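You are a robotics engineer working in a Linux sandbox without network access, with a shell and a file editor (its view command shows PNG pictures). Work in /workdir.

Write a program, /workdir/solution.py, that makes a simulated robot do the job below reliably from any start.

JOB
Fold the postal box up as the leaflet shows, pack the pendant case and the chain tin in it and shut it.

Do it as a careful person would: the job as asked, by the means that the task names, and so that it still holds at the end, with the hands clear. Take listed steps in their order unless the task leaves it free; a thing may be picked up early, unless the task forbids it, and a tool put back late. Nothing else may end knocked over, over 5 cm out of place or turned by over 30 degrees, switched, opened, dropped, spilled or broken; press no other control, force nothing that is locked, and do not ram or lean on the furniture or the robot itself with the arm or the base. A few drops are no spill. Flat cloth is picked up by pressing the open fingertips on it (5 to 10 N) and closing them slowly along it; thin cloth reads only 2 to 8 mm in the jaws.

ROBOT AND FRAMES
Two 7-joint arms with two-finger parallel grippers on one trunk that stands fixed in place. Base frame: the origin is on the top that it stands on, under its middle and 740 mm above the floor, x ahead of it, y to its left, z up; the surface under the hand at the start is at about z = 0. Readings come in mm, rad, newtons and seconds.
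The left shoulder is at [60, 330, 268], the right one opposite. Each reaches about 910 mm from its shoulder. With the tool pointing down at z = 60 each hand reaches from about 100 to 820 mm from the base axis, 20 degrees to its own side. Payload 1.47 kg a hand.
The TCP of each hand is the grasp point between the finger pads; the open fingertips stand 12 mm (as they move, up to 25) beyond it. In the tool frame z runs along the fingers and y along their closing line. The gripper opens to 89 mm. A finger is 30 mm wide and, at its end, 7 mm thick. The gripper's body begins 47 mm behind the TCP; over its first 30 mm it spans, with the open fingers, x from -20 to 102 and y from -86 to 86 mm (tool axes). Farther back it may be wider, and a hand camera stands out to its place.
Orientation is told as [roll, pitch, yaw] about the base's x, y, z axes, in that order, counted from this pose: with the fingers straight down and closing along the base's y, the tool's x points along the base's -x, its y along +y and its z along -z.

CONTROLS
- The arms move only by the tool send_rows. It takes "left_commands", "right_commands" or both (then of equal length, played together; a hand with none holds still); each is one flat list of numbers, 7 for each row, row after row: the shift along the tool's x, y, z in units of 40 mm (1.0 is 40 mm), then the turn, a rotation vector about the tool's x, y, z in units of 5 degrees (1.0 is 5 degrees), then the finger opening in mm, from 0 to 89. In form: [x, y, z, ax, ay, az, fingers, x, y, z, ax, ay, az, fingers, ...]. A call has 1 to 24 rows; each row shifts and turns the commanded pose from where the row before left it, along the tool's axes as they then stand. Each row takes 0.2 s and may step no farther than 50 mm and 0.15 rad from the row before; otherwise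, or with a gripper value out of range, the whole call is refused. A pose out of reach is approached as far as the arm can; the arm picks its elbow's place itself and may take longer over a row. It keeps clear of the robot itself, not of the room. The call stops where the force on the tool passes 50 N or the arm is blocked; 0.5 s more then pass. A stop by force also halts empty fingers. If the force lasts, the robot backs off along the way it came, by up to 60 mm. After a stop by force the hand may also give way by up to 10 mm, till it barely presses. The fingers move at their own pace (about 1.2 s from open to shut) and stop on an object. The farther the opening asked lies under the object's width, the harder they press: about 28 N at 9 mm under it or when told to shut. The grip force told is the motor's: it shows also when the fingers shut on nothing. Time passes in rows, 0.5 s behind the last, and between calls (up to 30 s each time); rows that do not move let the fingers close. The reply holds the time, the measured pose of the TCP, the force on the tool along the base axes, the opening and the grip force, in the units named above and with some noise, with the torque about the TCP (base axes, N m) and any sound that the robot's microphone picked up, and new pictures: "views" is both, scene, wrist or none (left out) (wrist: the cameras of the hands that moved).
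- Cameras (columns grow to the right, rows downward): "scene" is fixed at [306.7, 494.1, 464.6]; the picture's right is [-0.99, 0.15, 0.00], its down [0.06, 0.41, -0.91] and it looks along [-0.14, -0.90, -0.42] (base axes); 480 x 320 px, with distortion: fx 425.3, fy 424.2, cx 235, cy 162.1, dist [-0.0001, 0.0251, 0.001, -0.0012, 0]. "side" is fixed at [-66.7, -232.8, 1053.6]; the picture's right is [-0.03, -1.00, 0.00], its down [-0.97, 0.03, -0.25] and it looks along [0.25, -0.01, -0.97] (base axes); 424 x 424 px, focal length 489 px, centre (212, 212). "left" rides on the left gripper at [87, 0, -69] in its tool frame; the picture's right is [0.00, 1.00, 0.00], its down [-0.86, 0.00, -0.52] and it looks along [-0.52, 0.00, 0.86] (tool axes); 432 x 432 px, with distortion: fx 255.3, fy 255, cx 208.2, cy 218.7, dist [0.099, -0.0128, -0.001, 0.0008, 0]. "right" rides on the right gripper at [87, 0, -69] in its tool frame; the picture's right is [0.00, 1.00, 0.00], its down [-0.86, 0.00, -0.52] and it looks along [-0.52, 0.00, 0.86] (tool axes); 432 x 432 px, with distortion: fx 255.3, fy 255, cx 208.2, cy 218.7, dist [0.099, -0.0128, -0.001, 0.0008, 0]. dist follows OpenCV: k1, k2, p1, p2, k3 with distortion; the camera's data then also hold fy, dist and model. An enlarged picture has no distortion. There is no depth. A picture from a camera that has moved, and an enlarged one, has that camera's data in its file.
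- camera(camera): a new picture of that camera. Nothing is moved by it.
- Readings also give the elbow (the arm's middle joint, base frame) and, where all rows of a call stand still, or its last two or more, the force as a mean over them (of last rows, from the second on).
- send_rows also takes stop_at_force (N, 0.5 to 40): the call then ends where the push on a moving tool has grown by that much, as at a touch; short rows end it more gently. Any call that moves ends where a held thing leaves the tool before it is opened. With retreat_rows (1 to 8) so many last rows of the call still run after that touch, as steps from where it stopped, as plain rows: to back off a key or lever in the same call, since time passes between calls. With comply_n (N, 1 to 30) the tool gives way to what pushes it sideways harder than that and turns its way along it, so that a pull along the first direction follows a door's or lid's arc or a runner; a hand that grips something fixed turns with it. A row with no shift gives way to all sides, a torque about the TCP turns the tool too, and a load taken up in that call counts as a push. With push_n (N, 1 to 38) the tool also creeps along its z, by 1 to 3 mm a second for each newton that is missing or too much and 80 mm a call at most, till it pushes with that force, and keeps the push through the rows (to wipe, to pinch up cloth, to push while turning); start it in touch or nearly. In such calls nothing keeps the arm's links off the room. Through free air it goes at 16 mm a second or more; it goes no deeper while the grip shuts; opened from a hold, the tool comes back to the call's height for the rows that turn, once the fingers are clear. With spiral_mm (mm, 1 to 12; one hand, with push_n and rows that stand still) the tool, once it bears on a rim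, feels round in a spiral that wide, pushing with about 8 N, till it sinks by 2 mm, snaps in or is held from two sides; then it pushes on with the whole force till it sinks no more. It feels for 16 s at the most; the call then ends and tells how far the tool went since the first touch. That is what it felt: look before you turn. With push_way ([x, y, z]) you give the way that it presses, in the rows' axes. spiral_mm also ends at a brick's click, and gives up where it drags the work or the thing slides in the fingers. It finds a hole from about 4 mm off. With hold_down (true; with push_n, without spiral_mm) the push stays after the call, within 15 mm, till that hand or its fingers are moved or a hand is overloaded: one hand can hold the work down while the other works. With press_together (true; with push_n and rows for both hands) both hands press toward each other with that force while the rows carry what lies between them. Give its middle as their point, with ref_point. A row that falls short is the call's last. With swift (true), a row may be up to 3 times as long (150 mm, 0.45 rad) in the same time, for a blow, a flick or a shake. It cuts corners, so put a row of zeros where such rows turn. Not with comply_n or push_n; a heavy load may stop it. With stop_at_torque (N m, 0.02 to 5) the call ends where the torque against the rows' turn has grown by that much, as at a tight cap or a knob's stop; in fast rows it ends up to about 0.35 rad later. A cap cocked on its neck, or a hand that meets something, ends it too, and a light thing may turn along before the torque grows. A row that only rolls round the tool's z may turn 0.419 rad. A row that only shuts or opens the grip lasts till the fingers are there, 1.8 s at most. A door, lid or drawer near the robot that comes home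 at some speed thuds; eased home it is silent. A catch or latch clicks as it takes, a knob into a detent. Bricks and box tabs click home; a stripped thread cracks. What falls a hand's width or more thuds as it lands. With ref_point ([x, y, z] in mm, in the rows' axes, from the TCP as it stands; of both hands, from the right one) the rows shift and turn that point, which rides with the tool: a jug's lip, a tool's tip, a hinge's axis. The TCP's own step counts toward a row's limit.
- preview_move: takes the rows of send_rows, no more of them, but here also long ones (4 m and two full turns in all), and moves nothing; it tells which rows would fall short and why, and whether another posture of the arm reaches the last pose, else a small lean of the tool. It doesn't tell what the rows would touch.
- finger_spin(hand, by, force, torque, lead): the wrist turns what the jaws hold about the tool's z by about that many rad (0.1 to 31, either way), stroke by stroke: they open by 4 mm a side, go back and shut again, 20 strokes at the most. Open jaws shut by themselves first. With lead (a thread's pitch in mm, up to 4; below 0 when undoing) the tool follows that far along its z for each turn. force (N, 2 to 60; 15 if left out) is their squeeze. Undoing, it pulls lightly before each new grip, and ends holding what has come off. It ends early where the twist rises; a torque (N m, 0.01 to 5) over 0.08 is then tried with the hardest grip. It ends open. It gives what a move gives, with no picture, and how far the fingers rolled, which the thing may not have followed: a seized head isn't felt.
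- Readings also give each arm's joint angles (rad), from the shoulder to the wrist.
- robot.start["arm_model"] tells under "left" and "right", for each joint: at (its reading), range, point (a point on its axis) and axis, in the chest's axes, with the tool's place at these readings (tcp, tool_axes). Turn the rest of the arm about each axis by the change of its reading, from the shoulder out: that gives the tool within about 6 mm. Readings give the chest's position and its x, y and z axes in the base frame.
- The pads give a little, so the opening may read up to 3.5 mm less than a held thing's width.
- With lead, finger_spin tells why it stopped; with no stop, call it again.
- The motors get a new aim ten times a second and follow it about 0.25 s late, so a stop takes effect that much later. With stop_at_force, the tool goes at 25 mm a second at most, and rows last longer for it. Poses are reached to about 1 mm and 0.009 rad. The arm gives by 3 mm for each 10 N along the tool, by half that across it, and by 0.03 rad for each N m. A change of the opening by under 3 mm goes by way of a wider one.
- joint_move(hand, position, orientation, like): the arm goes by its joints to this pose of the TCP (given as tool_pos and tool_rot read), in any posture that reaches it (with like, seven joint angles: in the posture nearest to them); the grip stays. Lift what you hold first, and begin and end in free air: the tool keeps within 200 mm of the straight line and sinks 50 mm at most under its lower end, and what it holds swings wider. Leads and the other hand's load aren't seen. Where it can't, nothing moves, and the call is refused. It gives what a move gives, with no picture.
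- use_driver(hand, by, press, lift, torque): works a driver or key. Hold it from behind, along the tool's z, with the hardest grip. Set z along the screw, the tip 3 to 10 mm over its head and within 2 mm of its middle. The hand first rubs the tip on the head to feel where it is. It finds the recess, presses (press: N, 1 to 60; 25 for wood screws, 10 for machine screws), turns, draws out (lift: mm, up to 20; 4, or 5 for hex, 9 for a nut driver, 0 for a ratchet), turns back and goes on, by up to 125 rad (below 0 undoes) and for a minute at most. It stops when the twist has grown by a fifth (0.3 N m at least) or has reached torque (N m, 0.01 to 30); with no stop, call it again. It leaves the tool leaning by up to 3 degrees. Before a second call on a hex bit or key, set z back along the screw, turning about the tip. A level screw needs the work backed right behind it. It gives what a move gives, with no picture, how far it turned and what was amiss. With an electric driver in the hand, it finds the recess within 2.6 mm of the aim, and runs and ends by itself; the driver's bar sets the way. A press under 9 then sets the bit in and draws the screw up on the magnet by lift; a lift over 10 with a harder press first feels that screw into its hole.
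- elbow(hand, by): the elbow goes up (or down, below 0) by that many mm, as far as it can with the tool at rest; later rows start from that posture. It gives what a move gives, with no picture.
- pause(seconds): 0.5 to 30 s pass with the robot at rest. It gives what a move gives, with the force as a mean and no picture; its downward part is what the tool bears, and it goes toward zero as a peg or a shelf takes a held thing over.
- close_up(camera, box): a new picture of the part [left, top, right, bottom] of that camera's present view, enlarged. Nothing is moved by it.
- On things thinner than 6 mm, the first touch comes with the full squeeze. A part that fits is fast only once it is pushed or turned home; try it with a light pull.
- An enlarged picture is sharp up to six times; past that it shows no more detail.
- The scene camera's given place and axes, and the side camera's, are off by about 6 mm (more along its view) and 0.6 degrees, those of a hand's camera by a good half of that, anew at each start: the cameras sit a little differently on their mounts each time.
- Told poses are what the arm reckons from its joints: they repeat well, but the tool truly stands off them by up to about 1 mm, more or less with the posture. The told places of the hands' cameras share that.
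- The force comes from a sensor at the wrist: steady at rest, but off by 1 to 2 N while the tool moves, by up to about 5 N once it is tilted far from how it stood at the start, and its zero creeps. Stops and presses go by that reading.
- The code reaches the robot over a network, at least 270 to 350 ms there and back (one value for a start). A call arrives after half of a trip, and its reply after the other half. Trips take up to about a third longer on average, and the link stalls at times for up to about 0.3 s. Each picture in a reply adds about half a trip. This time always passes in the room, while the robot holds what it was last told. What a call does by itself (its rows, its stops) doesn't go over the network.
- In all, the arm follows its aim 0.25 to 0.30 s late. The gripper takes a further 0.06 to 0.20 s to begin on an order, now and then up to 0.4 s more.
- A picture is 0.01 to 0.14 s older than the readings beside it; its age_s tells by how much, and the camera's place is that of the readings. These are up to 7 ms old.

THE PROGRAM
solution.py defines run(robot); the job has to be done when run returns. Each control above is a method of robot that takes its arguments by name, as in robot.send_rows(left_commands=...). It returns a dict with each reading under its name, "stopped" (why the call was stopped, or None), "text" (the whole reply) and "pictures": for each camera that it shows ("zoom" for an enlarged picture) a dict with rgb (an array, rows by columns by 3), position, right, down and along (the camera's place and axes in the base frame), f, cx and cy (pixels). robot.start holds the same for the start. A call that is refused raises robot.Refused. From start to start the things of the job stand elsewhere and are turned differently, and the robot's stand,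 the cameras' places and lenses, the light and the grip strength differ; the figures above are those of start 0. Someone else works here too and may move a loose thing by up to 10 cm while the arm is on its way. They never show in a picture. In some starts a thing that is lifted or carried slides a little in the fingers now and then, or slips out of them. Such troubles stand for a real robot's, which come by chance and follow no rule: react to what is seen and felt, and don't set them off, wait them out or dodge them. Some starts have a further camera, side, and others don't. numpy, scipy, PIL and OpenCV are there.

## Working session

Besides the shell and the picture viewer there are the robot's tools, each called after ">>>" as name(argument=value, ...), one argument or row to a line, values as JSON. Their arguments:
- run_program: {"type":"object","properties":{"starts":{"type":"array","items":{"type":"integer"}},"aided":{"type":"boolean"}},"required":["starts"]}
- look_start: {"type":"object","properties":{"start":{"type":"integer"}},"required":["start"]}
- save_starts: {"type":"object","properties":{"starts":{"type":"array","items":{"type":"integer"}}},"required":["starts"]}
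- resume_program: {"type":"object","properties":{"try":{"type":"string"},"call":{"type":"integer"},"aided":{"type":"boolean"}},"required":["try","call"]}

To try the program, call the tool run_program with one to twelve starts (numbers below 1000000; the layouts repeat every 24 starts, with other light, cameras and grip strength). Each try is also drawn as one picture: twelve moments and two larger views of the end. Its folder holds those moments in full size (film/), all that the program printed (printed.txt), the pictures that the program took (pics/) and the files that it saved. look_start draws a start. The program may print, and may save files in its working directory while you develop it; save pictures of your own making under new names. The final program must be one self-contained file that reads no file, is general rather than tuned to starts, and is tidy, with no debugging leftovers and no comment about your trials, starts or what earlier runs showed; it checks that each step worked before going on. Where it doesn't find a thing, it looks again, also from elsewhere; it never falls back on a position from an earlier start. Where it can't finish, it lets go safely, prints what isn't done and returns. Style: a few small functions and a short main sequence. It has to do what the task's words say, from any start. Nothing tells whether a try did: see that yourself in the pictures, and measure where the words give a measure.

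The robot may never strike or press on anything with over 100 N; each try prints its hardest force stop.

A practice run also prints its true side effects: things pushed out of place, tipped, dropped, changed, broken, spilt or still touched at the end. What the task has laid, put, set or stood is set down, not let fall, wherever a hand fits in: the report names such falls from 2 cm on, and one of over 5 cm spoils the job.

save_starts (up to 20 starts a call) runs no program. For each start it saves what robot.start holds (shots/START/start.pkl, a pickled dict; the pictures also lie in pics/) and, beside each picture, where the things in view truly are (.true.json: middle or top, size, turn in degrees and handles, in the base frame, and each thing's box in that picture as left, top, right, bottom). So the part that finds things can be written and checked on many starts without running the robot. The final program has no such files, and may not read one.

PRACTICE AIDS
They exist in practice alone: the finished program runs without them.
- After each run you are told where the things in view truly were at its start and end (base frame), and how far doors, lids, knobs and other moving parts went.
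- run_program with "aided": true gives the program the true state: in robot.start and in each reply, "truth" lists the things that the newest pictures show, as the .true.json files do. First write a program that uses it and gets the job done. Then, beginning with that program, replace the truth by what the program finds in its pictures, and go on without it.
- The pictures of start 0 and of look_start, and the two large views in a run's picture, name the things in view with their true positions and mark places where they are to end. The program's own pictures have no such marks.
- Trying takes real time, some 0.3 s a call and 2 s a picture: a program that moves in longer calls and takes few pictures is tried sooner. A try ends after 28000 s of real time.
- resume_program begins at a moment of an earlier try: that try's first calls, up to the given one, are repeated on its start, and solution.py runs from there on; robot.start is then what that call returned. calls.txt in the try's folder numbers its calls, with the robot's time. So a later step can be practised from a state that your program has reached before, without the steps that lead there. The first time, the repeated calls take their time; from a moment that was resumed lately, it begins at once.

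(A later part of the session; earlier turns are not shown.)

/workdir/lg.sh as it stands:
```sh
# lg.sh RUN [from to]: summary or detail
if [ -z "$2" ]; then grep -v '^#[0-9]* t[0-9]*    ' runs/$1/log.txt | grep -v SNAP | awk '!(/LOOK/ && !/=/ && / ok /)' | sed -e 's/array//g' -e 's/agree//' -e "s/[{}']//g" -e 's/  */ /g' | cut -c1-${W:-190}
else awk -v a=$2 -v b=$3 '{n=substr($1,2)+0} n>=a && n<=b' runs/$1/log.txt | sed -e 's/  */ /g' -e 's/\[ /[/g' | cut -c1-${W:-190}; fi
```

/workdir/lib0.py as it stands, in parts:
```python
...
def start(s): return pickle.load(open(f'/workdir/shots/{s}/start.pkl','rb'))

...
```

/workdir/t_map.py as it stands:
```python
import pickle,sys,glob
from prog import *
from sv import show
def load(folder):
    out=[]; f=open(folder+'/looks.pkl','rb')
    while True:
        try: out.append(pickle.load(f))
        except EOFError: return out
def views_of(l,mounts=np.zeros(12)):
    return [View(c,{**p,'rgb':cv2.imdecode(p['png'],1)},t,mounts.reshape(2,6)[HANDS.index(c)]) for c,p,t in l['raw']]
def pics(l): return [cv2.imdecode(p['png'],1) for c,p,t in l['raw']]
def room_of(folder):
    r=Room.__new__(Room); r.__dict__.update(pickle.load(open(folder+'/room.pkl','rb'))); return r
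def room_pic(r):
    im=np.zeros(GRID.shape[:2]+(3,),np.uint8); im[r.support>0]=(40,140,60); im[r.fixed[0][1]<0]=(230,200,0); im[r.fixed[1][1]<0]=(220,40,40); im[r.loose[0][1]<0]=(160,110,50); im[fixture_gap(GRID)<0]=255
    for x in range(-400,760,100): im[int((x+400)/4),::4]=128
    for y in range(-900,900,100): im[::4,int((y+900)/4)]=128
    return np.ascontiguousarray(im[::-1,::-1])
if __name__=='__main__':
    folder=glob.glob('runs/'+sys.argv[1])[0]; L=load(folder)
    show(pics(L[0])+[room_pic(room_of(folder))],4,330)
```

```bash
cd /workdir && cat src/1_arm.py && cat src/9_job.py
```

```text
"""Folds a postal box, packs the pendant case and the chain tin in it, and shuts it.

The hand cameras map the table and follow the box. Each fold is written once, in the frame of the
box, and is first sketched against the map to choose the hands and a place where both have room.
Lengths are in mm and forces in N; angles are in degrees, except those of the joints.
"""
import copy
import heapq
from collections import namedtuple
from functools import lru_cache, partial
from itertools import product

import cv2
import numpy as np
from scipy import ndimage, sparse
from scipy.sparse.csgraph import dijkstra
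from scipy.spatial.transform import Rotation

HANDS = ("left", "right")
OTHER = {"left": "right", "right": "left"}
UP = np.array([0.0, 0.0, 1.0])


class Failure(Exception):
    """The job cannot go on."""


class Upset(Exception):
    """A step met something unforeseen and has to begin anew."""


# ---------------------------------------------------------------- geometry

def sin(angle):
    return np.sin(np.radians(angle))


def cos(angle):
    return np.cos(np.radians(angle))


def heading(angle):
    """Level unit vector at this angle from x."""
    return np.array([cos(angle), sin(angle), 0.0])


def unit(vectors):
    return vectors / np.maximum(np.linalg.norm(vectors, axis=-1, keepdims=True), 1e-9)


def turn(axis, angle):
    """Rotation matrices about one axis by one or many angles."""
    cross = np.cross(np.eye(3), axis)
    angle = np.asarray(angle, float)[..., None, None]
    return np.eye(3) + sin(angle) * cross + (1 - cos(angle)) * (cross @ cross)


def to_base(place, points):
    """Points of a frame at place (x, y, yaw) in the base frame; either may be many."""
    place = np.asarray(place, float)
    shift = place * [1, 1, 0]
    return points @ np.swapaxes(turn(UP, place[..., 2]), -1, -2) + shift[..., None, :]


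def tool(camera, lean=0.0, toward=0.0):
    """Axes of a tool that points down, camera to one heading, its body leaning toward another."""
    upright = np.stack([heading(camera), heading(camera - 90), -UP], axis=1)
    return turn(heading(toward + 90), lean) @ upright


def tip_length(grip):
    """How far the fingertips stand beyond the TCP at this opening."""
    return np.interp(grip, [0, 20, 30, 45, 60, 70, 80, 89], [24.6, 25.4, 25, 23.8, 21, 18.8, 15.8, 12.4])


class Pose(namedtuple("Pose", "tip axes grip load", defaults=(0.0, (0.0, 0.0, 0.0)))):
    """Where the fingertips are, the tool's axes, the opening, and the force that the tool bears."""

    @property
    def tcp(self):
        return self.tip - self.axes[..., 2] * tip_length(self.grip)

    def moved(self, shift):
        return self._replace(tip=self.tip + shift, load=np.zeros(3))

    def bearing(self, load):
        return self._replace(load=np.asarray(load, float))

    def opened(self, grip):
        shift = self.axes[..., 2] * (tip_length(grip) - tip_length(self.grip))
        return self._replace(tip=self.tip + shift, grip=grip)

    def tilted(self, axis, angle):
        """Tilted about the tool's x (0) or y (1), and drawn back by what a corner of the fingertips then stands out."""
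        back = self.axes[:, 2] * abs(sin(angle)) * (3, 15)[axis]
        return self._replace(tip=self.tip - back, axes=self.axes @ turn(np.eye(3)[axis], angle))

    def seen_from(self, place):
        """This pose of a frame at place (one or many) in the base frame."""
        spin = turn(UP, np.asarray(place, float)[..., 2])
        tip = to_base(place, np.asarray(self.tip, float)[None])[..., 0, :]
        return Pose(tip, spin @ self.axes, self.grip, spin @ self.load)


# ---------------------------------------------------------------- kinematics

SHOULDER = {"left": np.array([60.0, 330.0, 268.0]), "right": np.array([60.0, -330.0, 268.0])}
SENSE = {"left": np.array([-1, 1, -1, 1, -1, 1, -1]), "right": np.ones(7)}
LINKS = np.array([[0, 0, 0], [0, 0, 293], [52.5, 0, 0], [-77.5, 0, 342.5], [0, 0, 0], [-76, 0, 97], [0, 0, 150]])
JOINT_AXES = np.eye(3)[[2, 1, 2, 1, 2, 1, 2]]
JOINT_GIVE = np.array([0.5, 0.9, 1.5, 1.1, 0.8, 1.6, 0.0]) * 1e-6
TOOL_FLIP = np.diag([-1.0, -1.0, 1.0])
TOOL_DOWN = np.diag([-1.0, 1.0, -1.0])

# Balls that cover the arm: link, centre (mirrored in y) and radius.
ARM_BALLS = [(0, 0, 62, -5, 54), (1, 0, 60, 70, 52), (1, 0, 0, 150, 52), (2, 0, 0, -80, 50), (2, 48, 46, -5, 50),
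             (3, -40, 52, 50, 45), (3, -72, 22, 105, 45), (3, -77, 0, 160, 43), (4, 0, 0, -125, 43),
             (4, 0, 22, -70, 40), (4, 0, 40, -8, 45), (5, -35, 0, 0, 47), (5, -76, 0, 0, 44), (5, -76, 0, 50, 43)]
ARM_BALLS = np.array(sorted({(k, x, side * y, z, r) for k, x, y, z, r in ARM_BALLS for side in (1, -1)}))
ARM_PARTS = len(ARM_BALLS)
UPPER_ARM = int((ARM_BALLS[:, 0] < 2).sum())


def hand_balls(grip):
    """Balls that cover the gripper and its camera, in the tool frame."""
    half, tip = grip / 2, tip_length(grip)
    pairs = [(0, half + 2, tip - 15, 16), (0, half + 10, tip - 42, 18), (0, max(33, half + 22), -40, 21),
             (11, 27, -70, 28), (-11, 27, -70, 28)]
    singles = [(0, 0, -105, 42), (0, 0, -140, 42), (-38, 0, -100, 23), (58, 0, -102, 18), (91, 0, -80, 26)]
    return np.array([(x, side * y, z, r) for x, y, z, r in pairs for side in (1, -1)] + singles)


def hand_at(pose):
    balls = hand_balls(pose.grip)
    return pose.tcp + balls[:, :3] @ pose.axes.T, balls[:, 3]


def link_frames(hand, joints):
    """Origin and axes of each link, and last of the tool, for one or many postures."""
    angles = np.degrees(joints) * SENSE[hand]
    origin, axes, frames = np.broadcast_to(SHOULDER[hand], angles.shape[:-1] + (3,)), np.eye(3), []
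    for k in range(7):
        axes = axes @ turn(JOINT_AXES[k], angles[..., k])
        frames.append((origin, axes))
        origin = origin + axes @ LINKS[k]
    return frames + [(origin, axes @ TOOL_FLIP)]


def body(hand, joints, grip):
    """Centres and radii of the balls that cover an arm and its hand."""
    groups = [ARM_BALLS[ARM_BALLS[:, 0] == k, 1:] for k in range(7)] + [hand_balls(grip)]
    centres = [origin[..., None, :] + balls[:, :3] @ np.swapaxes(axes, -1, -2)
               for (origin, axes), balls in zip(link_frames(hand, joints), groups)]
    return np.concatenate(centres, axis=-2), np.concatenate(groups)[:, 3]


def gaps_between(one, other):
    """Gap between each ball of one body and each of another."""
    (a, a_size), (b, b_size) = one, other
    square = (a * a).sum(-1)[..., None] + (b * b).sum(-1)[..., None, :] - 2 * a @ np.swapaxes(b, -1, -2)
    return np.sqrt(np.maximum(square, 0)) - a_size[:, None] - b_size


def solve(hand, pose):
    """Joints that reach a pose (one or many) with the elbow up, and how many rad they have to spare."""
    upper, lower = np.hypot(52.5, 293), np.hypot(77.5, 342.5)
    along = pose.axes[..., 2]
    hub = pose.tcp - 247 * along - SHOULDER[hand]
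    forearm = unit(hub * [1, 1, 0])
    for _ in range(10):
        offset = unit(forearm - along * (forearm * along).sum(-1, keepdims=True))
        x, y, z = np.moveaxis(hub - 76 * offset, -1, 0)
        stretch = (x * x + y * y + z * z - upper ** 2 - lower ** 2) / (2 * upper * lower)
        bend = np.arccos(np.clip(stretch, -1, 1))
        q1 = np.arctan2(y, x)
        q2 = np.arctan2(np.hypot(x, y), z) - np.arctan2(lower * np.sin(bend), upper + lower * np.cos(bend)) - 0.1773
        q4 = bend + 0.3998
        forearm = np.stack([np.sin(q2 + q4) * np.cos(q1), np.sin(q2 + q4) * np.sin(q1), np.cos(q2 + q4)], -1)
    elbow_axis = np.stack([-np.sin(q1), np.cos(q1), 0 * q1], -1)
    wrist_axis = unit(np.cross(forearm, along))
    q5 = np.arctan2((np.cross(elbow_axis, wrist_axis) * forearm).sum(-1), (elbow_axis * wrist_axis).sum(-1))
    q6 = np.arccos(np.clip((forearm * along).sum(-1), -1, 1))
    q7 = np.arctan2(-(pose.axes[..., 0] * wrist_axis).sum(-1), (pose.axes[..., 0] * offset).sum(-1))
    settled = np.where((offset * np.cross(along, wrist_axis)).sum(-1) > 0.9998, 1, -1)
    inward = q1 * SENSE[hand][0]
    spare = [2.4 + inward, 1.85 - inward, (3.1 - q4) / 2, bend - 0.4, 1.7 - abs(q5), q6 - 0.27, 2.85 - abs(q7), settled]
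    return np.stack([q1, q2, 0 * q1, q4, q5, q6, q7], -1) * SENSE[hand], np.min(spare, axis=0)


def compliance(hand, joints):
    """How many mm the fingertips give for each N."""
    *frames, (tcp, axes) = link_frames(hand, joints)
    tip = tcp + 25 * axes[:, 2]
    arms = np.array([np.cross(frame @ axis, tip - origin) for (origin, frame), axis in zip(frames, JOINT_AXES)])
    return 0.12 * np.eye(3) + 0.16 * np.outer(axes[:, 2], axes[:, 2]) + arms.T * JOINT_GIVE @ arms
# ---------------------------------------------------------------- keeping track

class Sight:
    """What is known of the room, the box and the things, and the looks that keep it true."""

    def __init__(self, arms):
        self.arms, self.tracker = arms, Tracker()
        self.room, self.place, self.angles, self.board, self.things = None, None, {}, None, {}
        self.colours, self.locked, self.latest = {}, set(), []

    def pictures(self):
        return [(hand, self.arms.robot.camera(camera=hand)["pictures"][hand]) for hand in HANDS]

    def views(self, pictures=None):
        pictures = pictures or self.pictures()
        return [View(hand, picture, self.colours[hand], self.tracker.mount(hand)) for hand, picture in pictures]

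    def survey(self):
        """Maps the table from high postures; these are safe before anything is known."""
        self.arms.draw_in()
        order = sorted(HANDS, key=lambda hand: self.arms.pose(hand).tip[1] * np.sign(SHOULDER[hand][1]))
        pictures = []
        for lookouts in ((230, -90), (230, 0), (230, 90)), ((150, 45), (300, -45)):
            for (y, camera), hand in product(lookouts, order):
                side = np.sign(SHOULDER[hand][1])
                pose = Pose(np.array([310, y * side, 318]), tool(camera * side), 89)
                self.arms.swing(hand, pose.tcp, pose.axes, solve(hand, pose)[0])
                pictures += self.pictures() if hand == order[-1] else []
            self.colours = {hand: table_colour([picture for owner, picture in pictures if owner == hand]) for hand in HANDS}
            views = self.views(pictures)
            guess = search_box(views, {}, range(-180, 180, 5))
            if guess is not None and self.recognise(views, [guess]):
                self.board = search_board(views)
                self.room = Room(views, footprint(shape({})[0], self.place), self.board)
                self.spot_things(views)
                return
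        raise Failure("the flat box is not to be seen")

    def obstacle(self, changes=None):
        return to_base(self.place, box_points({**self.angles, **(changes or {})}))

    def peer(self, spot, camera):
        """Views from high above a spot, with the camera near the given heading if there is room for that."""
        offsets = np.array(list(product((0, -70, 70), (0, -70, 70), range(-180, 180, 30))), float)
        places, pose = offsets + [spot[0], spot[1], camera], Pose(UP * 240, tool(0), 80)
        liking = -np.linalg.norm(offsets * [1, 1, 0.6], axis=1) / 10
        scores = np.array([np.minimum(track_slack(self.room, hand, [pose], places, 0), 30) * 2 + liking for hand in HANDS])
        k, best = np.unravel_index(scores.argmax(), scores.shape)
        if scores.max() > 0:
            travel(self.arms, self.room, self.obstacle(), {HANDS[k]: [pose.seen_from(places[best])]})
            self.arms.grip(HANDS[k], pose.grip)
        return self.views()

    def recognise(self, views, guesses, unsure=None):
        """Fits the box to the views, starting from the best guess; tells whether they bear the fit out."""
        angles = {**self.angles, **(unsure or {})}

        def merit(guess):
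            return np.subtract(*agreement(views, self.tracker.fit(views, guess, angles, reaches=(16, 8))[0], angles))

        place = max(guesses, key=merit) if len(guesses) > 1 else guesses[0]
        if unsure:
            place = self.tracker.fit(views, place, angles, list(unsure), reaches=(16, 8, 4))[0]
            for names in [list(unsure)[:2], *zip(unsure), *zip(unsure)]:
                angles = gauge(views, place, angles, names)
        loose = [name for name, angle in angles.items() if angle and name not in self.locked]
        place, angles, doubt = self.tracker.fit(views, place, angles, loose)
        good, bad = agreement(views, place, angles)
        if doubt > 4 or good < max(15, 2.5 * bad):
            return False
        self.place, self.angles, _ = self.tracker.fit(views, place, angles, loose, reaches=(3,), learn=True)
        self.latest = views
        return True

    def lacking(self, proof):
        return [name for name, least in proof.items() if self.angles[name] < least]

    def follow_box(self, guesses=None, unsure=None, proof=None):
        """Finds the box where it is expected, or else by looks from several sides.
        That a fold falls short of its proof is believed only after two such looks."""
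        guesses, proof, before = guesses or [self.place], proof or {}, self.angles
        if self.recognise(self.views(), guesses, unsure) and not self.lacking(proof):
            return
        views, (x, y, yaw) = [], guesses[-1]
        for k, (dx, dy, camera) in enumerate(((0, 0, 0), (0, 0, 90), (0, 0, -90), (0, 150, 45), (0, -150, -45))):
            views += self.peer((x + dx, y + dy), camera)
            self.angles = before
            found = search_box(views, {**before, **(unsure or {})}, yaw + np.arange(-60, 61, 5))
            if self.recognise(views, guesses + ([] if found is None else [found]), unsure) and (k or not self.lacking(proof)):
                return
        raise Failure("the box is not to be seen")

    def spot_things(self, views, things=THINGS):
        """Notes the things that these views show, and returns the last one's place."""
        allowed = (self.room.support > 0) & (fixture_gap(GRID) > 5)
        for thing in things:
            place = search_thing(views, thing, allowed)
            if place is not None:
                self.things[thing.name] = place
        return place

    def find_thing(self, thing):
        """Looks for a thing where it last was, round there, on the board and all over the table."""
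        known = [place[:2] for place in (self.things.pop(thing.name, None), self.board, self.place) if place is not None]
        around = [known[0] + 110 * heading(a)[:2] for a in (0, 90, 180, 270)]
        for k, spot in enumerate(known + around + list(product((180, 380), (-550, -200, 200, 550)))):
            if self.spot_things(self.peer(spot, 70 * k), [thing]) is not None:
                return
        raise Failure(f"the {thing.name} is not to be seen")

    def in_box(self, thing):
        """Where a thing lies in the frame of the box, or None if it lies outside."""
        spot = ((self.things[thing.name] - self.place) @ turn(UP, self.place[2]))[:2]
        return spot if (abs(spot) < [70, 55]).all() else None

    def check_packed(self, thing):
        self.things[thing.name] = self.place
        if self.spot_things(self.latest, [thing]) is None or self.in_box(thing) is None:
            self.find_thing(thing)
        if self.in_box(thing) is None:
            raise Moved(f"the {thing.name} is not in the box")

    def floor_under(self, place):
        on_board = self.board is not None and footprint([BOARD], self.board)[cells(place)]
        return BOARD[0, 2] if on_board else CARD * footprint(shape(self.angles)[0], self.place)[cells(place)]


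# ---------------------------------------------------------------- the job

Destination = namedtuple("Destination", "cost roads goal leeway")


class Moved(Upset):
    """Something is no longer where it was."""


class Short(Upset):
    """A fold has not come far enough."""


class Job:
    """Works through the stages, and moves the box whenever the next step has no room."""

    def __init__(self, robot):
        self.arms = Arms(robot)
        self.sight = Sight(self.arms)
        self.stages = [list(stage) for stage in STAGES]
        self.barred, self.bad_handles, self.moves = set(), set(), 0
        self.unsure, self.put_back, self.sequel = {}, None, None

    def approach(self, plan, hand, place, states=({},)):
        """Brings the hands to where a plan begins, given the place of its frame and the states that the box may be in."""
        tracks = {h: [pose.seen_from(place) for pose in [first] + track]
                  for h, first, track in zip((hand, OTHER[hand]), plan.firsts, plan.tracks)}
        travel(self.arms, self.sight.room, np.vstack([self.sight.obstacle(state) for state in states]), tracks)

    def approach_box(self, plan, hand):
        before = self.sight.place
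        self.approach(plan, hand, before)
        self.sight.follow_box()
        if np.linalg.norm((self.sight.place - before) * [1, 1, 3]) > 15:
            raise Moved("the box has been moved")
        if self.far_from(plan, hand):
            self.approach(plan, hand, self.sight.place)

    def far_from(self, plan, hand):
        """Whether a hand's body is far from where a plan wants it to begin."""
        wanted = [hand_at(first.seen_from(self.sight.place))[0][-5:] for first in plan.firsts]
        present = [hand_at(self.arms.pose(h))[0][-5:] for h in (hand, OTHER[hand])]
        return any(np.linalg.norm(there - here, axis=1).max() > 35 for there, here in zip(wanted, present))

    def act(self, act, option, hand, place):
        act(Hand(self.arms, hand, place), Hand(self.arms, OTHER[hand], place), **option)

    def picks(self, thing, box):
        """For each hand and lean that can pick a thing up, with the box at this place (if any), the best plan for that."""
        sight = self.sight
        place, ways = sight.things[thing.name], {}
        others = [(30.0, footprint([other.outline], sight.things[other.name]))
                  for other in THINGS if other is not thing and other.name in sight.things]
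        raised = [panel for panel in shape(sight.angles)[0] if panel[:, 2].max() > 9 and box is not None]
        room = sight.room.with_loose(*others, *((panel[:, 2].max(), footprint([panel], box)) for panel in raised))
        cameras = range(0, 360, 90 if len(thing.yaws) > 1 else 30)
        options = varied([dict(width=thing.width, floor=sight.floor_under(place))], lean=LEANS, camera=cameras)
        for plan, hand in product((draft(pick_up, option) for option in options), HANDS):
            slack = min(track_slack(room, hand, plan.tracks[0], place[None], 0)[0], 30)
            if slack > ways.get((hand, plan.option["lean"]), (3,))[0]:
                ways[hand, plan.option["lean"]] = slack, plan
        best = max([slack for slack, _ in ways.values()], default=0)
        return {key: plan for key, (slack, plan) in ways.items() if slack >= min(best, 12)}

    def unusable(self, box):
        """The ways of packing whose grasp cannot pick their thing up, with the box at this place (if any)."""
        barred = set()
        for step in (step for stage in self.stages for step in stage if step.thing and step.name in self.sight.things):
            picks = self.picks(step.thing, box)
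            barred |= {kind(step, option, hand) for option, hand in product(step.options, HANDS)
                       if (hand, option["lean"]) not in picks}
        return barred

    def ways(self, place, barred=frozenset()):
        """For each step of the present stage, with the box at this place: the best way's slack, the step, and that way."""
        barred = barred | (self.unusable(place) if self.stages[0][0].thing else set())
        found = [step_slack(self.sight.room, step, self.sight.angles, place[None], 3, 25, barred) for step in self.stages[0]]
        return [(slack, step, way) for step, ((slack,), (way,)) in zip(self.stages[0], found)]

    def fetch(self, thing, hand, lean):
        """Picks a thing up, and notes how to put it back."""
        sight = self.sight
        plan, before = self.picks(thing, sight.place)[hand, lean], sight.things[thing.name]
        self.approach(plan, hand, before)
        self.arms.grip(hand, plan.firsts[0].grip)
        seen = sight.spot_things([view for view in sight.views() if view.camera == hand], [thing]) is not None
        if not seen:
            sight.find_thing(thing)
        place = sight.things[thing.name]
        place[2] = before[2] + (place[2] - before[2] + 45) % 90 - 45
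        if np.linalg.norm(place - before) > 20:
            raise Moved(f"the {thing.name} has been moved")
        if not seen:
            self.approach(plan, hand, place)
        self.put_back = partial(self.lay_back, plan, hand, place)
        self.act(pick_up, plan.option, hand, place)

    def lay_back(self, plan, hand, place):
        self.approach(plan, hand, place)
        self.act(partial(set_down, spot=(0, 0)), plan.option, hand, place)

    def settle(self):
        """Sets the box level if the last step may have left it rocked back."""
        if self.sequel:
            plan, hand = self.sequel
            self.approach(plan, hand, self.sight.place, (self.unsure, {**self.unsure, **ROCKED, "floor": 34}))
            self.act(level, plan.option, hand, self.sight.place)
            self.sequel = None

    def do(self, step, plan, hand):
        sight = self.sight
        sequel = step.sequel and step_slack(sight.room, step.sequel, sight.angles, sight.place[None], 3, 25)[1][0]
        if step.thing:
            self.fetch(step.thing, hand, plan.option["lean"])
        self.approach_box(plan, hand)
        self.unsure, self.sequel = step.result, sequel
        self.act(step.act, plan.option, hand, sight.place)
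        self.settle()
        sight.follow_box(unsure=step.result, proof=step.proof)
        self.unsure = {}
        if sight.lacking(step.proof):
            raise Short(f"the {sight.lacking(step.proof)[0]} is not folded far enough")
        if step.thing:
            sight.check_packed(step.thing)
        sight.angles.update(step.locks)
        sight.locked.update(step.locks)
        sight.things.pop(step.name, None)
        self.stages[0].remove(step)

    def shift(self, handle, places):
        """Moves the box through these places by one handle."""
        sight = self.sight
        places = np.array(places[:9] if handle.act is drag else places)

        def option():
            offsets = (places - sight.place) @ turn(UP, sight.place[2])
            return dict(pose=handle.pose, places=offsets * [1, 1, handle.act is not drag])

        self.bad_handles.add(handle.kind)
        self.approach_box(draft(handle.act, option()), handle.hand)
        start = sight.place
        self.act(handle.act, option(), handle.hand, start)
        parts = (1,) if handle.act is slide else (0.4, 0.6, 1, 0.8)
        sight.follow_box([start + (places[-1] - start) * part for part in parts])
        if np.linalg.norm(sight.place - start) < np.linalg.norm(places[-1] - start) / 5 - 2:
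            raise Upset("the box does not follow")
        self.bad_handles.discard(handle.kind)

    def destination(self, start, slack):
        """The best place for the coming steps, with more than this slack, that the box can be slid to, or None."""
        room, angles, barred, maps = self.sight.room, self.sight.angles, self.unusable(None), {}
        for least, toll in (14, 0), (9, 200), (6, 400), (3, 600):
            if least <= slack + 1:
                break
            leeway = 8 if least > 8 else 3
            roads = maps[leeway] = maps.get(leeway) or Roads(room, start, angles, leeway, self.bad_handles)
            for goal in best_places(room, roads, self.stages, angles, least, barred):
                place = roads.places[goal]
                workable = max(way[0] for way in self.ways(place)) >= least - 2
                if workable and (roads.turns or not dead_end(room, self.stages[0], angles, place)):
                    return Destination(roads.cost[goal] + toll, roads, goal, leeway)
        return None

    def turn_blank(self, cost, slack):
        """Turns the flat blank if that gives a cheaper way on than this; tells whether it did."""
        best = None
        for angle, sense in product((8, 15, 22, 30, 37, 45, 60), (1, -1)):
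            toll = 300 + 5 * angle
            way = toll + 300 < cost and turning(self.sight.room, self.sight.place, angle * sense, self.bad_handles)
            after = way and self.destination(way[1][-1], slack)
            if after and toll + after.cost < cost:
                best, cost = way, toll + after.cost
        if best:
            self.shift(*best)
        return best is not None

    def make_room(self, slack):
        """Moves the box toward where the coming steps have more slack; tells whether there is such a place."""
        sight = self.sight
        found = self.destination(sight.place, slack)
        if not any(sight.angles.values()) and self.turn_blank(found.cost if found else np.inf, slack):
            return True
        if found is None:
            return False
        _, roads, goal, leeway = found
        target, self.barred = roads.places[goal], set()
        for _ in range(14):
            self.shift(*roads.legs(goal)[0])
            if roads.apart(sight.place, target) < 9:
                break
            roads = Roads(sight.room, sight.place, sight.angles, leeway, self.bad_handles)
            goal = np.argmin(np.where(np.isfinite(roads.cost), roads.apart(roads.places, target), np.inf))
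            if roads.cost[goal] == 0:
                break
        return True

    def leave_inside(self, step):
        """Counts a thing that has slipped into the box as packed; the other one gets the free half."""
        across = self.sight.in_box(step.thing)[0]
        free = np.copysign(np.clip(62 - abs(across), 38, 48), -across)
        self.stages[0] = [packing(other.thing, free) for other in self.stages[0] if other is not step]
        del self.sight.things[step.name]

    def advance(self):
        """Does one step of the present stage, or else moves the box."""
        sight = self.sight
        for step in (step for step in self.stages[0] if step.thing):
            if step.name not in sight.things:
                sight.find_thing(step.thing)
            if sight.in_box(step.thing) is not None:
                return self.leave_inside(step)
        slack, step, way = max(self.ways(sight.place, self.barred), key=lambda way: way[0])
        if slack < 8 and self.moves < 6 and sight.angles.get("lid", 0) < 45:
            self.moves += 1
            if self.make_room(slack):
                return
        if slack < 3:
            raise Failure(f"there is no room for the {step.name}")
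        try:
            self.do(step, *way)
        except (Moved, Short):
            raise
        except Upset:
            self.barred.add(kind(step, way[0].option, way[1]))
            raise
        self.bad_handles, self.moves = set(), 0

    def recover(self):
        """Gets the hands free after an upset, and looks at what has come of it."""
        self.arms.stand_clear()
        if self.arms.carrier and self.arms.pose(self.arms.carrier).grip > 30:
            self.put_back()
        self.arms.carrier = None
        self.settle()
        self.sight.follow_box(unsure=self.unsure)
        self.unsure = {}

    def work(self):
        upsets, shaken = 0, False
        while self.stages:
            try:
                if self.sight.room is None:
                    self.sight.survey()
                elif shaken:
                    self.recover()
                shaken = False
                self.advance()
            except Upset as upset:
                print(f"anew: {upset}")
                upsets, shaken = upsets + 1, True
                if upsets > 14:
                    raise Failure("too much has gone wrong") from upset
            self.stages = [stage for stage in self.stages if stage]

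    def finish(self):
        """Sets down what is held and takes the hands away."""
        try:
            self.arms.stand_clear()
            if self.arms.carrier:
                self.put_back()
            if self.sight.room:
                travel(self.arms, self.sight.room, self.sight.obstacle(), {})
        except Upset as upset:
            print(f"the hands stay where they are: {upset}")


def run(robot):
    job = Job(robot)
    try:
        job.work()
    except (Failure, Upset) as failure:
        print(f"giving up, {failure}; not done:", ", ".join(step.name for stage in job.stages for step in stage))
    job.finish()
```

```bash
cd /workdir && cat dry2.py t_p2.py; W=260 ./lg.sh 052_start175 0 14
```

```text
"""dev: whole program on a kinematic stand-in with drawn pictures. usage: dry2.py LAYOUT..."""
import pickle,sys,io,time,traceback,contextlib
from t_room import *
import prog
np.set_printoptions(precision=0,suppress=True)
class Fake:
    class Refused(Exception): pass
    def __init__(s,n):
        log=survey(n); s.start=log[0]; s.old=[(k,p) for k,p,r in pics(log[1:]) if k in HANDS]; T=tru(log)
        s.col={c:table_colour([p for k,p in s.old if k==c]) for c in HANDS}
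        s.place=boxpose(T); s.angles={}; s.packed={}; s.r=dict(s.start); s.t=0; s.n=0; s.worst=[]; s.job=None; s.ctx=''
        b=T['order board']; s.board=np.r_[b['centre'][:2],b['yaw']]; s.things={t.name:np.r_[T[t.name]['centre'][:2],b['yaw']] for t in THINGS}
        s.p={h:[np.array(s.r[h+'_tool_pos']),Rotation.from_euler('xyz',s.r[h+'_tool_rot']).as_matrix()@TOOL_DOWN,s.r[h+'_opening'],np.array(s.r[h+'_joint angles'])] for h in HANDS}
    def out(s):
        r=dict(stopped=None,t=s.t,text=''); s.n+=1
        for h,(p,R,g,q) in s.p.items():
            r.update({h+'_tool_pos':p,h+'_tool_rot':Rotation.from_matrix(R@TOOL_DOWN).as_euler('xyz'),h+'_opening':g,h+'_force':np.zeros(3),h+'_joint angles':q})
        return r
    def chk(s,kind):
        B={h:body(h,s.p[h][3],s.p[h][2]) for h in HANDS}; g=gaps_between(*B.values()).min(); s.worst.append((g,'arms',kind,s.ctx))
        if s.job.sight.room and 'case' not in s.ctx and 'tin' not in s.ctx:
            for h in HANDS: s.worst.append((s.job.sight.room.arm_gap(h,B[h]),'room',kind,s.ctx))
        if kind=='jm':
            box=to_base(s.place,box_points(s.angles))
            for h in HANDS: s.worst.append((gaps_between(B[h],(box,np.zeros(len(box)))).min(),'box',kind,s.ctx))
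    def send_rows(s,left_commands=None,right_commands=None,**kw):
        rows={h:np.reshape(c,(-1,7)) for h,c in(('left',left_commands),('right',right_commands)) if c}
        n={len(c) for c in rows.values()}; assert len(n)==1; n=n.pop(); s.t+=.2*n+.9
        for i in range(n):
            for h,c in rows.items():
                w=c[i]; p,R,g,q=s.p[h]; assert n<=24 and np.linalg.norm(w[:3])*40<=50 and np.radians(np.linalg.norm(w[3:6])*5)<=.15 and 0<=w[6]<=89
                p,R=p+R@w[:3]*40,R@Rotation.from_rotvec(np.radians(w[3:6]*5)).as_matrix(); g=max(w[6],50) if s.job.arms.carrier==h else w[6]
                q,sp=solve(h,Pose(p+R[:,2]*tip_length(g),R,g)); s.worst.append((sp*250,'reach','rows',s.ctx)); s.p[h]=[p,R,g,q]
            s.chk('rows')
        return s.out()
    def joint_move(s,hand,position,orientation,like):
        q0=s.p[hand][3]; s.t+=1.7+1.05*abs(like-q0).max()
        for q in np.linspace(q0,like,25): s.p[hand][3]=q; s.chk('jm')
        s.p[hand][:2]=np.array(position),Rotation.from_euler('xyz',orientation).as_matrix()@TOOL_DOWN
        return s.out()
    def pause(s,seconds): s.t+=seconds; return s.out()
    def camera(s,camera):
        s.t+=.6; s.n+=1
        for i,(k,p) in enumerate(s.old):
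            if k==camera: return dict(pictures={k:s.old.pop(i)[1]})
        p,R=s.p[camera][:2]; c=s.col[camera]
        pic=dict(position=p+R@[87,0,-69],right=R[:,1],down=R@unit(np.array([-.86,0,-.52])),along=R@unit(np.array([-.52,0,.86])),f=255,cx=216,cy=216)
        colour=lambda r,b,l:tuple(float(x) for x in np.minimum(np.exp(np.array([c[0]+r,0,c[1]+b])+np.log(90)+l),255))
        im=np.zeros((432,432,3),np.uint8); im[:]=colour(0,0,0); A=np.stack([pic[k] for k in('right','down','along')],1)
        def poly(P,col):
            L=(P-pic['position'])@A; cv2.fillPoly(im,[np.round((L[:,:2]/np.maximum(L[:,2:],10)*255+216)*16).astype(np.int32)],col,cv2.LINE_AA,4)
        poly(to_base(s.board,BOARD),colour(.32,-.19,.3))
        for P in shape(s.angles)[0]: poly(to_base(s.place,P),colour(.2,-.04,.7))
        for t in THINGS:
            if t.name in s.things: poly(to_base(s.things[t.name],t.outline*1.06+UP*t.level),colour(.14,.12,-.4) if t.width>50 else colour(.16,.03,.8))
            if t.name in s.packed: poly(to_base(s.place,t.outline*1.06+UP*t.level+[*s.packed[t.name],0]),colour(.14,.12,-.4) if t.width>50 else colour(.16,.03,.8))
        return dict(pictures={camera:dict(pic,rgb=im)})
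prog.compliance=lambda h,q:np.zeros((3,3)); Hand.check_width=Hand.check_resistance=lambda s,*a:None; Hand.feel=lambda s,f=Hand.feel:(f(s)[0],s.__dict__.get('ld',np.zeros(3))+[0,0,3.])
def _press(s,l,**k): s.ld=l*.9; return np.zeros(3)
Hand.press=_press
_act,_do=Job.act,Job.do
def act(j,a,option,hand,place):
    f=j.arms.robot; name=getattr(a,'func',a).__name__; f.log.append(f'{name[:5]}' if name in('slide','drag','nudge') else ''); _act(j,a,option,hand,place)
    if a in (slide,drag):
        d=option['places'][-1]*(1 if a is slide else .7); f.place=np.r_[to_base(f.place,np.array([[d[0],d[1],0]]))[0,:2],f.place[2]+d[2]]; f.log[-1]=f"{name[0].upper()}{hand[0]}"
    elif name=='nudge':
        d=option["places"][-1]*[1,1,.85]; f.place=np.r_[to_base(f.place,np.array([[d[0],d[1],0]]))[0,:2],f.place[2]+d[2]]; f.log[-1]=f"N{hand[0]}"
    elif a is set_down: f.packed[f.step.name]=option['spot']
    elif a is level: f.log.append('L'+hand[0])
    elif a is pick_up: f.things.pop(f.step.name)
    else: f.angles.update(f.step.result); f.log.append(''.join(w[0] for w in f.step.name.split())+':'+hand[0]+(f'@{f.place}' if f.place is not f.last else '')); f.last=f.place
def do(j,step,*a): j.arms.robot.step=step; j.arms.robot.ctx=step.name; _do(j,step,*a); j.arms.robot.ctx='after '+step.name.split()[0]
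Job.act,Job.do=act,do
_init=Job.__init__
def init(j,robot): _init(j,robot); robot.job=j
Job.__init__=init
import os
if os.environ.get('MOVE'):
    _ap=Job.approach; rng=np.random.default_rng(int(os.environ['MOVE']))
    def approach(j,plan,hand,place,*a):
        _ap(j,plan,hand,place,*a); f=j.arms.robot; done=f.__dict__.setdefault('done',set()); key=f.ctx; room=j.sight.room
        if key in done or a: return
        if key in f.things and not j.arms.carrier:
            done.add(key)
            for _ in range(99):
                p=f.things[key]+np.r_[heading(rng.uniform(0,360))[:2]*rng.uniform(50,100),rng.uniform(-30,30)]
                pts=to_base(f.place,shape(f.angles)[1])
                if np.linalg.norm(pts[:,:2]-p[:2],axis=1).min()>45 and room.support[cells(p)]>40 and fixture_gap(np.r_[p[:2],10])>45 and all(np.linalg.norm(p[:2]-q[:2])>65 for k,q in f.things.items() if k!=key): f.things[key]=p; f.log.append(f'<{key[:3]} moved>'); break
        elif key in ('','inner wall','lid','right wing'):
            done.add(key)
            for _ in range(99):
                p=f.place+np.r_[heading(rng.uniform(0,360))[:2]*rng.uniform(50,100),rng.uniform(-20,20)]
                if room.box_gap(p,f.angles)>3 and room.bearing(p,FLOOR_SPOTS)>5: f.place=p; f.log.append(f'<box moved {key}>'); break
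    Job.approach=approach
def one(n):
    f=Fake(n); f.log=[]; f.last=None; t=time.time(); o=io.StringIO()
    with contextlib.redirect_stdout(o):
        try: prog.run(f)
        except Exception: print(traceback.format_exc()[-900:])
    w={}
    if f.job.stages: pickle.dump(dict(room=f.job.sight.room,stages=[[x.name for x in s] for s in f.job.stages],**{k:getattr(f.job.sight,k) for k in('place','angles','things','board')},packed=f.packed,barred=f.job.barred),open(f'stuck{n}.pkl','wb'))
    for g,*k in sorted(f.worst,key=lambda x:x[0]):
        if g<6: w.setdefault((k[0],k[1]),(round(g),k[2]))
    txt=list(dict.fromkeys(l[:110] for l in o.getvalue().splitlines())) if 'Traceback' not in o.getvalue() else o.getvalue().splitlines()
    return f"{n}: cpu {time.time()-t:.0f} sim {f.t:.0f} calls {f.n} "+' '.join(x for x in f.log if x and ('-v' in sys.argv or ':' not in x)).replace('  ',' ')+(f'\n   tight {w}' if w else '')+''.join('\n   '+l for l in txt)
if __name__=='__main__':
    from multiprocessing import Pool
    with Pool(2) as P:
        for o in P.imap(one,[int(a) for a in sys.argv[1:] if a[0]!='-']): print(o,flush=True)
from t_map import *
import prog
np.set_printoptions(precision=0,suppress=True)
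f='runs/052_start190'; d=pickle.load(open(f+'/snap459.pkl','rb'))
job=Job.__new__(Job); sg=Sight.__new__(Sight); job.sight=sg; sg.__dict__.update(d['sight']); sg.room=r=room_of(f)
t=THINGS[0]; p=sg.things[t.name]; print(p, sg.place, list(job.picks(t,None)), list(job.picks(t,sg.place)))
print([(o['lean'],o['camera']) for o in PACKING[0].options])
room=r.with_loose()
for hand in HANDS:
  for lean in LEANS:
    for cam in range(0,360,90):
        plan=draft(pick_up,dict(width=54,floor=9,lean=lean,camera=cam)); W=[]
        for pose in plan.tracks[0]:
            q,sp=solve(hand,pose.seen_from(p)); c,rad=body(hand,q,pose.grip); c,rad=c[UPPER_ARM:],rad[UPPER_ARM:]
            sh=np.linalg.norm(c-SHOULDER[OTHER[hand]],axis=-1)-140-rad
            W.append([sp*250,(room.things_gap(c)-rad).min(),(fixture_gap(c)-rad).min(),sh.min(),sh.argmin()+UPPER_ARM])
        W=np.array(W)
        if W[:,:4].min()>-25: print(hand,lean,cam,W[:,:4].min(0),W[W[:,3].argmin(),4])
#1 t2 se l [361.7 264.1 260.6] F[-0.1 -0.3 0.1] g88.8 e12 q3=-0.7 r [398.8 -169.2 225.6] F[-0.2 0.2 0. ] g88.8 e54 q3=-0.7 STOP stopped in row 5 (right hand): the arm was blocked (forearm on something outside); the commanded pose is now t 
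#2 t5 se l [353.2 265.6 247.7] F[0.2 0. 0.1] g88.8 e3 q3=-0.7 r [386.3 -174.5 224.9] F[0. 0.1 0.3] g88.8 e40 q3=-0.6 STOP stopped in row 4 (right hand): the arm was blocked (forearm on something outside); the commanded pose is now t 
#3 t7 se l [350.4 266.2 247.7] F[-0.1 0.1 0.1] g88.8 e0 q3=-0.7 r [373.2 -179.9 224.2] F[0. 0.1 0.1] g88.8 e26 q3=-0.5 STOP stopped in row 4 (right hand): the arm was blocked (forearm on something outside); the commanded pose is now t 
#4 t9 se l [350.3 266.2 247.7] F[-0.1 0. 0.2] g88.8 e0 q3=-0.7 r [359.3 -186.5 223.7] F[0. 0. 0.2] g88.8 e10 q3=-0.4 STOP stopped in row 3 (right hand): the arm was blocked (forearm on something outside); the commanded pose is now t 
#5 t11 se l [350.3 266.2 247.6] F[0. 0. 0.] g88.8 e0 q3=-0.7 r [350.2 -190.8 223.6] F[0. -0.2 -0.1] g88.8 e0 q3=-0.4 
#6 t13 jo r [309.7 -230.2 318.2] F[0.2 0. -0.1] g88.8 e110 
#7 t16 jo l [310.1 229.6 318.1] F[0.1 0.1 0.1] g88.8 e89 
#10 t20 jo r [310. -229.9 317.7] F[0. -0.2 -0.2] g88.8 e0 
#11 t22 jo l [309.9 229.9 317.5] F[0.1 0. 0. ] g88.8 e0 
#14 t26 jo r [310. -229.8 317.4] F[0.1 0.1 0. ] g88.8 e1 
```

```bash
cd /workdir && ls shots | tr '\n' ' '; python3 - <<'E'
import pickle,glob,numpy as np
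np.set_printoptions(precision=1,suppress=True,linewidth=200)
for f in sorted(glob.glob('shots/*/start.pkl'),key=lambda f:int(f.split('/')[1])):
    s=pickle.load(open(f,'rb'))
    print(f.split('/')[1],*[f"{h[0]} {np.round(s[h+'_tool_pos'])} q{np.array(s[h+'_joint angles'])[:4]} el{np.round(s[h+'_elbow'])}" for h in('left','right')])
E
head -5 runs/052_start175*/calls.txt | cut -c1-300; ls runs/052_start175*/ | head -30
```

```text
0 1 10 100 101 102 103 104 105 106 107 108 109 11 110 111 112 113 114 115 12 121 13 14 15 16 17 175 18 19 2 20 21 22 23 3 4 49 5 6 7 73 8 9 97 0 l [388. -48. 339.] q[0.8 0.1 0.1 1.6] el[111. 275. 556.] r [  69. -730.  236.] q[-1.5 -0.2 -0.1  2.3] el[  56. -313.  565.]
1 l [377. 448. 343.] q[-1.  -0.6  0.5  2.2] el[ 22. 218. 541.] r [554.   9. 246.] q[0.3 0.5 0.4 1.4] el[ 222. -260.  508.]
2 l [ 69. 730. 342.] q[-1.5 -0.3 -0.   2. ] el[ 56. 304. 565.] r [463.  15. 338.] q[0.5 0.2 0.2 1.5] el[ 144. -267.  546.]
3 l [457. 194. 297.] q[ 1.3 -0.3 -0.8  2. ] el[ 80. 392. 558.] r [ 369. -130.  334.] q[ 1.1 -0.4 -0.4  2.1] el[  43. -405.  556.]
4 l [384. 259. 316.] q[ 1.3 -0.8 -0.7  2.2] el[ 47. 512. 503.] r [490. -56. 266.] q[0.2 0.1 0.4 1.8] el[ 138. -294.  553.]
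5 l [356. 164. 331.] q[ 1.1 -0.5 -0.4  2.2] el[ 28. 435. 545.] r [ 433. -163.  234.] q[ 1.5 -0.4 -0.9  2.2] el[  93. -410.  553.]
6 l [361. 289. 343.] q[ 0.9 -0.7 -0.5  2.2] el[-21. 464. 521.] r [ 377. -103.  293.] q[ 0.8 -0.3 -0.2  2.2] el[  42. -366.  563.]
7 l [542. 310. 243.] q[ 1.8 -0.8 -1.4  1.9] el[163. 507. 484.] r [ 451. -104.  269.] q[ 0.5 -0.1  0.   2. ] el[  83. -315.  564.]
8 l [449. 249. 325.] q[ 1.2 -0.4 -0.8  2. ] el[ 61. 424. 550.] r [ 365. -142.  323.] q[ 1.1 -0.5 -0.4  2.2] el[  38. -416.  552.]
9 l [436. 153. 267.] q[ 0.7 -0.2 -0.2  2.1] el[ 60. 345. 565.] r [ 422. -190.  286.] q[ 1.4 -0.5 -0.9  2.2] el[  82. -448.  540.]
10 l [428. 476. 250.] q[-1.  -0.3  0.6  2.2] el[ 61. 272. 560.] r [462.  13. 292.] q[0.5 0.2 0.2 1.6] el[ 143. -270.  548.]
11 l [394. 243. 270.] q[ 0.6 -0.5 -0.3  2.3] el[ -3. 396. 551.] r [ 444. -129.  259.] q[ 0.7 -0.1 -0.2  2.1] el[  75. -333.  565.]
12 l [360. 291. 335.] q[ 1.4 -1.  -0.7  2.2] el[ 52. 555. 463.] r [381. -90. 334.] q[ 0.8 -0.3 -0.1  2. ] el[  46. -354.  564.]
13 l [ 68. 731. 343.] q[-1.5 -0.3 -0.   2. ] el[ 57. 304. 565.] r [385.  72. 310.] q[0.8 0.1 0.1 1.6] el[ 118. -261.  552.]
14 l [463.  12. 308.] q[0.5 0.1 0.2 1.7] el[131. 281. 553.] r [ 454. -381.  250.] q[-1.  -0.4  0.8  2.2] el[  53. -249.  554.]
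15 l [448. 115. 246.] q[ 0.5 -0.1  0.   2.1] el[ 80. 317. 565.] r [ 396. -239.  297.] q[ 1.3 -0.7 -0.8  2.2] el[  56. -495.  516.]
16 l [354. 166. 324.] q[ 1.1 -0.5 -0.4  2.2] el[ 26. 438. 543.] r [ 436. -156.  261.] q[ 1.5 -0.4 -0.9  2.2] el[  93. -405.  554.]
17 l [382.  85. 330.] q[ 0.8 -0.3 -0.2  2. ] el[ 50. 353. 565.] r [ 422. -191.  310.] q[ 1.4 -0.5 -0.8  2.1] el[  83. -450.  539.]
18 l [382. 262. 314.] q[ 0.6 -0.5 -0.3  2.3] el[-21. 404. 545.] r [ 447. -117.  284.] q[ 0.6 -0.1 -0.1  2. ] el[  77. -326.  565.]
19 l [460. -43. 243.] q[0.6 0.3 0.1 1.7] el[155. 251. 539.] r [ 186. -710.  303.] q[-1.2 -0.3 -0.   2.1] el[  50. -306.  565.]
20 l [441. 141. 251.] q[ 0.7 -0.2 -0.2  2.1] el[ 69. 337. 565.] r [ 451. -338.  253.] q[ 1.3 -0.7 -1.   2.2] el[  54. -494.  517.]
21 l [467. 299. 267.] q[ 1.3 -0.5 -1.   2.1] el[ 72. 461. 535.] r [ 441. -142.  245.] q[ 1.4 -0.2 -0.9  2.2] el[  92. -376.  560.]
22 l [377. 267. 298.] q[ 1.2 -0.8 -0.7  2.3] el[ 32. 514. 500.] r [381. -91. 329.] q[ 0.8 -0.3 -0.1  2. ] el[  46. -356.  564.]
23 l [415. 206. 288.] q[ 0.7 -0.4 -0.3  2.2] el[ 25. 376. 560.] r [ 364. -146.  325.] q[ 1.1 -0.5 -0.4  2.2] el[  35. -419.  551.]
49 l [390. 346. 313.] q[-0.9 -0.7  0.6  2.3] el[ -9. 199. 526.] r [463.  20. 331.] q[0.6 0.2 0.1 1.5] el[ 145. -263.  545.]
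73 l [426. 378. 317.] q[ 1.  -0.7 -0.8  2.1] el[ 15. 479. 522.] r [509. -11. 298.] q[0.3 0.3 0.4 1.5] el[ 174. -276.  538.]
97 l [418. 402. 260.] q[-0.5 -0.4  0.3  2.3] el[ 11. 284. 558.] r [506. -16. 233.] q[0.2 0.3 0.4 1.7] el[ 176. -280.  537.]
100 l [500. 358. 238.] q[-1.5  0.9  1.9  2.1] el[116. 544. 467.] r [386. -69. 330.] q[ 0.7 -0.2  0.   2. ] el[  52. -335.  566.]
101 l [410. 216. 253.] q[ 0.6 -0.4 -0.3  2.3] el[ 20. 379. 559.] r [ 429. -174.  272.] q[ 1.4 -0.4 -0.9  2.2] el[  88. -429.  547.]
102 l [386. 255. 298.] q[ 1.4 -0.8 -0.8  2.3] el[ 63. 528. 490.] r [383. -79. 306.] q[ 0.8 -0.2 -0.1  2.1] el[  50. -345.  565.]
103 l [379. 266. 343.] q[ 1.2 -0.7 -0.7  2.2] el[ 31. 498. 512.] r [ 433. -162.  243.] q[ 1.5 -0.4 -0.9  2.2] el[  93. -410.  553.]
104 l [425. 184. 248.] q[ 0.7 -0.3 -0.3  2.3] el[ 43. 361. 564.] r [ 410. -214.  309.] q[ 1.4 -0.6 -0.8  2.2] el[  71. -472.  529.]
105 l [424. 186. 272.] q[ 0.7 -0.3 -0.3  2.2] el[ 39. 364. 563.] r [ 430. -172.  248.] q[ 1.4 -0.4 -0.9  2.2] el[  90. -424.  549.]
106 l [437. 504. 250.] q[-1.3 -0.3  0.8  2.2] el[ 85. 271. 559.] r [456.  80. 279.] q[0.7 0.3 0.1 1.5] el[ 163. -231.  529.]
107 l [405. 224. 276.] q[ 0.6 -0.4 -0.3  2.3] el[ 11. 386. 556.] r [ 354. -167.  333.] q[ 1.1 -0.5 -0.4  2.2] el[  28. -439.  543.]
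108 l [441. 376. 290.] q[-1.  -0.5  0.8  2.2] el[ 40. 229. 547.] r [388. -54. 326.] q[ 0.6 -0.2  0.1  1.9] el[  59. -326.  566.]
109 l [ 68. 730. 247.] q[-1.5 -0.2 -0.   2.2] el[ 58. 311. 565.] r [458.  65. 271.] q[0.7 0.3 0.1 1.5] el[ 158. -239.  534.]
110 l [385.  69. 311.] q[ 0.7 -0.2 -0.   2. ] el[ 53. 337. 566.] r [ 380. -265.  329.] q[ 1.3 -0.8 -0.7  2.2] el[  40. -512.  503.]
111 l [425. 184. 302.] q[ 0.7 -0.3 -0.3  2.1] el[ 38. 365. 563.] r [ 424. -186.  249.] q[ 1.4 -0.5 -0.9  2.2] el[  86. -442.  543.]
112 l [395. 241. 286.] q[ 0.6 -0.5 -0.3  2.3] el[ -3. 395. 552.] r [ 431. -169.  290.] q[ 1.5 -0.5 -0.9  2.1] el[  94. -432.  546.]
113 l [368. 133. 322.] q[ 1.1 -0.4 -0.4  2.1] el[ 41. 407. 555.] r [ 410. -216.  277.] q[ 1.4 -0.6 -0.8  2.2] el[  70. -475.  528.]
114 l [403. 229. 315.] q[ 0.6 -0.4 -0.3  2.2] el[  7. 388. 555.] r [ 443. -137.  260.] q[ 0.9 -0.2 -0.4  2.1] el[  76. -345.  565.]
115 l [462. -28. 249.] q[0.5 0.2 0.2 1.7] el[153. 263. 543.] r [ 186. -710.  343.] q[-1.1 -0.3 -0.1  2. ] el[  44. -308.  564.]
121 l [432. 508. 268.] q[-0.8 -0.2  0.3  2.2] el[ 60. 306. 565.] r [462.  21. 259.] q[0.6 0.2 0.2 1.7] el[ 147. -265.  545.]
175 l [384. 260. 313.] q[ 1.2 -0.7 -0.7  2.2] el[ 29. 494. 515.] r [ 438. -151.  239.] q[ 1.5 -0.3 -0.9  2.2] el[  95. -393.  557.]
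1 2.5 s send_rows
2 4.8 s send_rows
3 7.1 s send_rows
4 9.4 s send_rows
5 10.7 s send_rows
calls.txt
film
film.png
log.txt
looks.pkl
pics
printed.txt
room.pkl
snap104.pkl
snap125.pkl
snap142.pkl
snap164.pkl
snap17.pkl
snap185.pkl
snap211.pkl
snap243.pkl
snap257.pkl
snap288.pkl
snap320.pkl
snap334.pkl
snap365.pkl
snap401.pkl
snap422.pkl
snap445.pkl
snap45.pkl
snap459.pkl
snap489.pkl
snap58.pkl
snap83.pkl
solution.py
```

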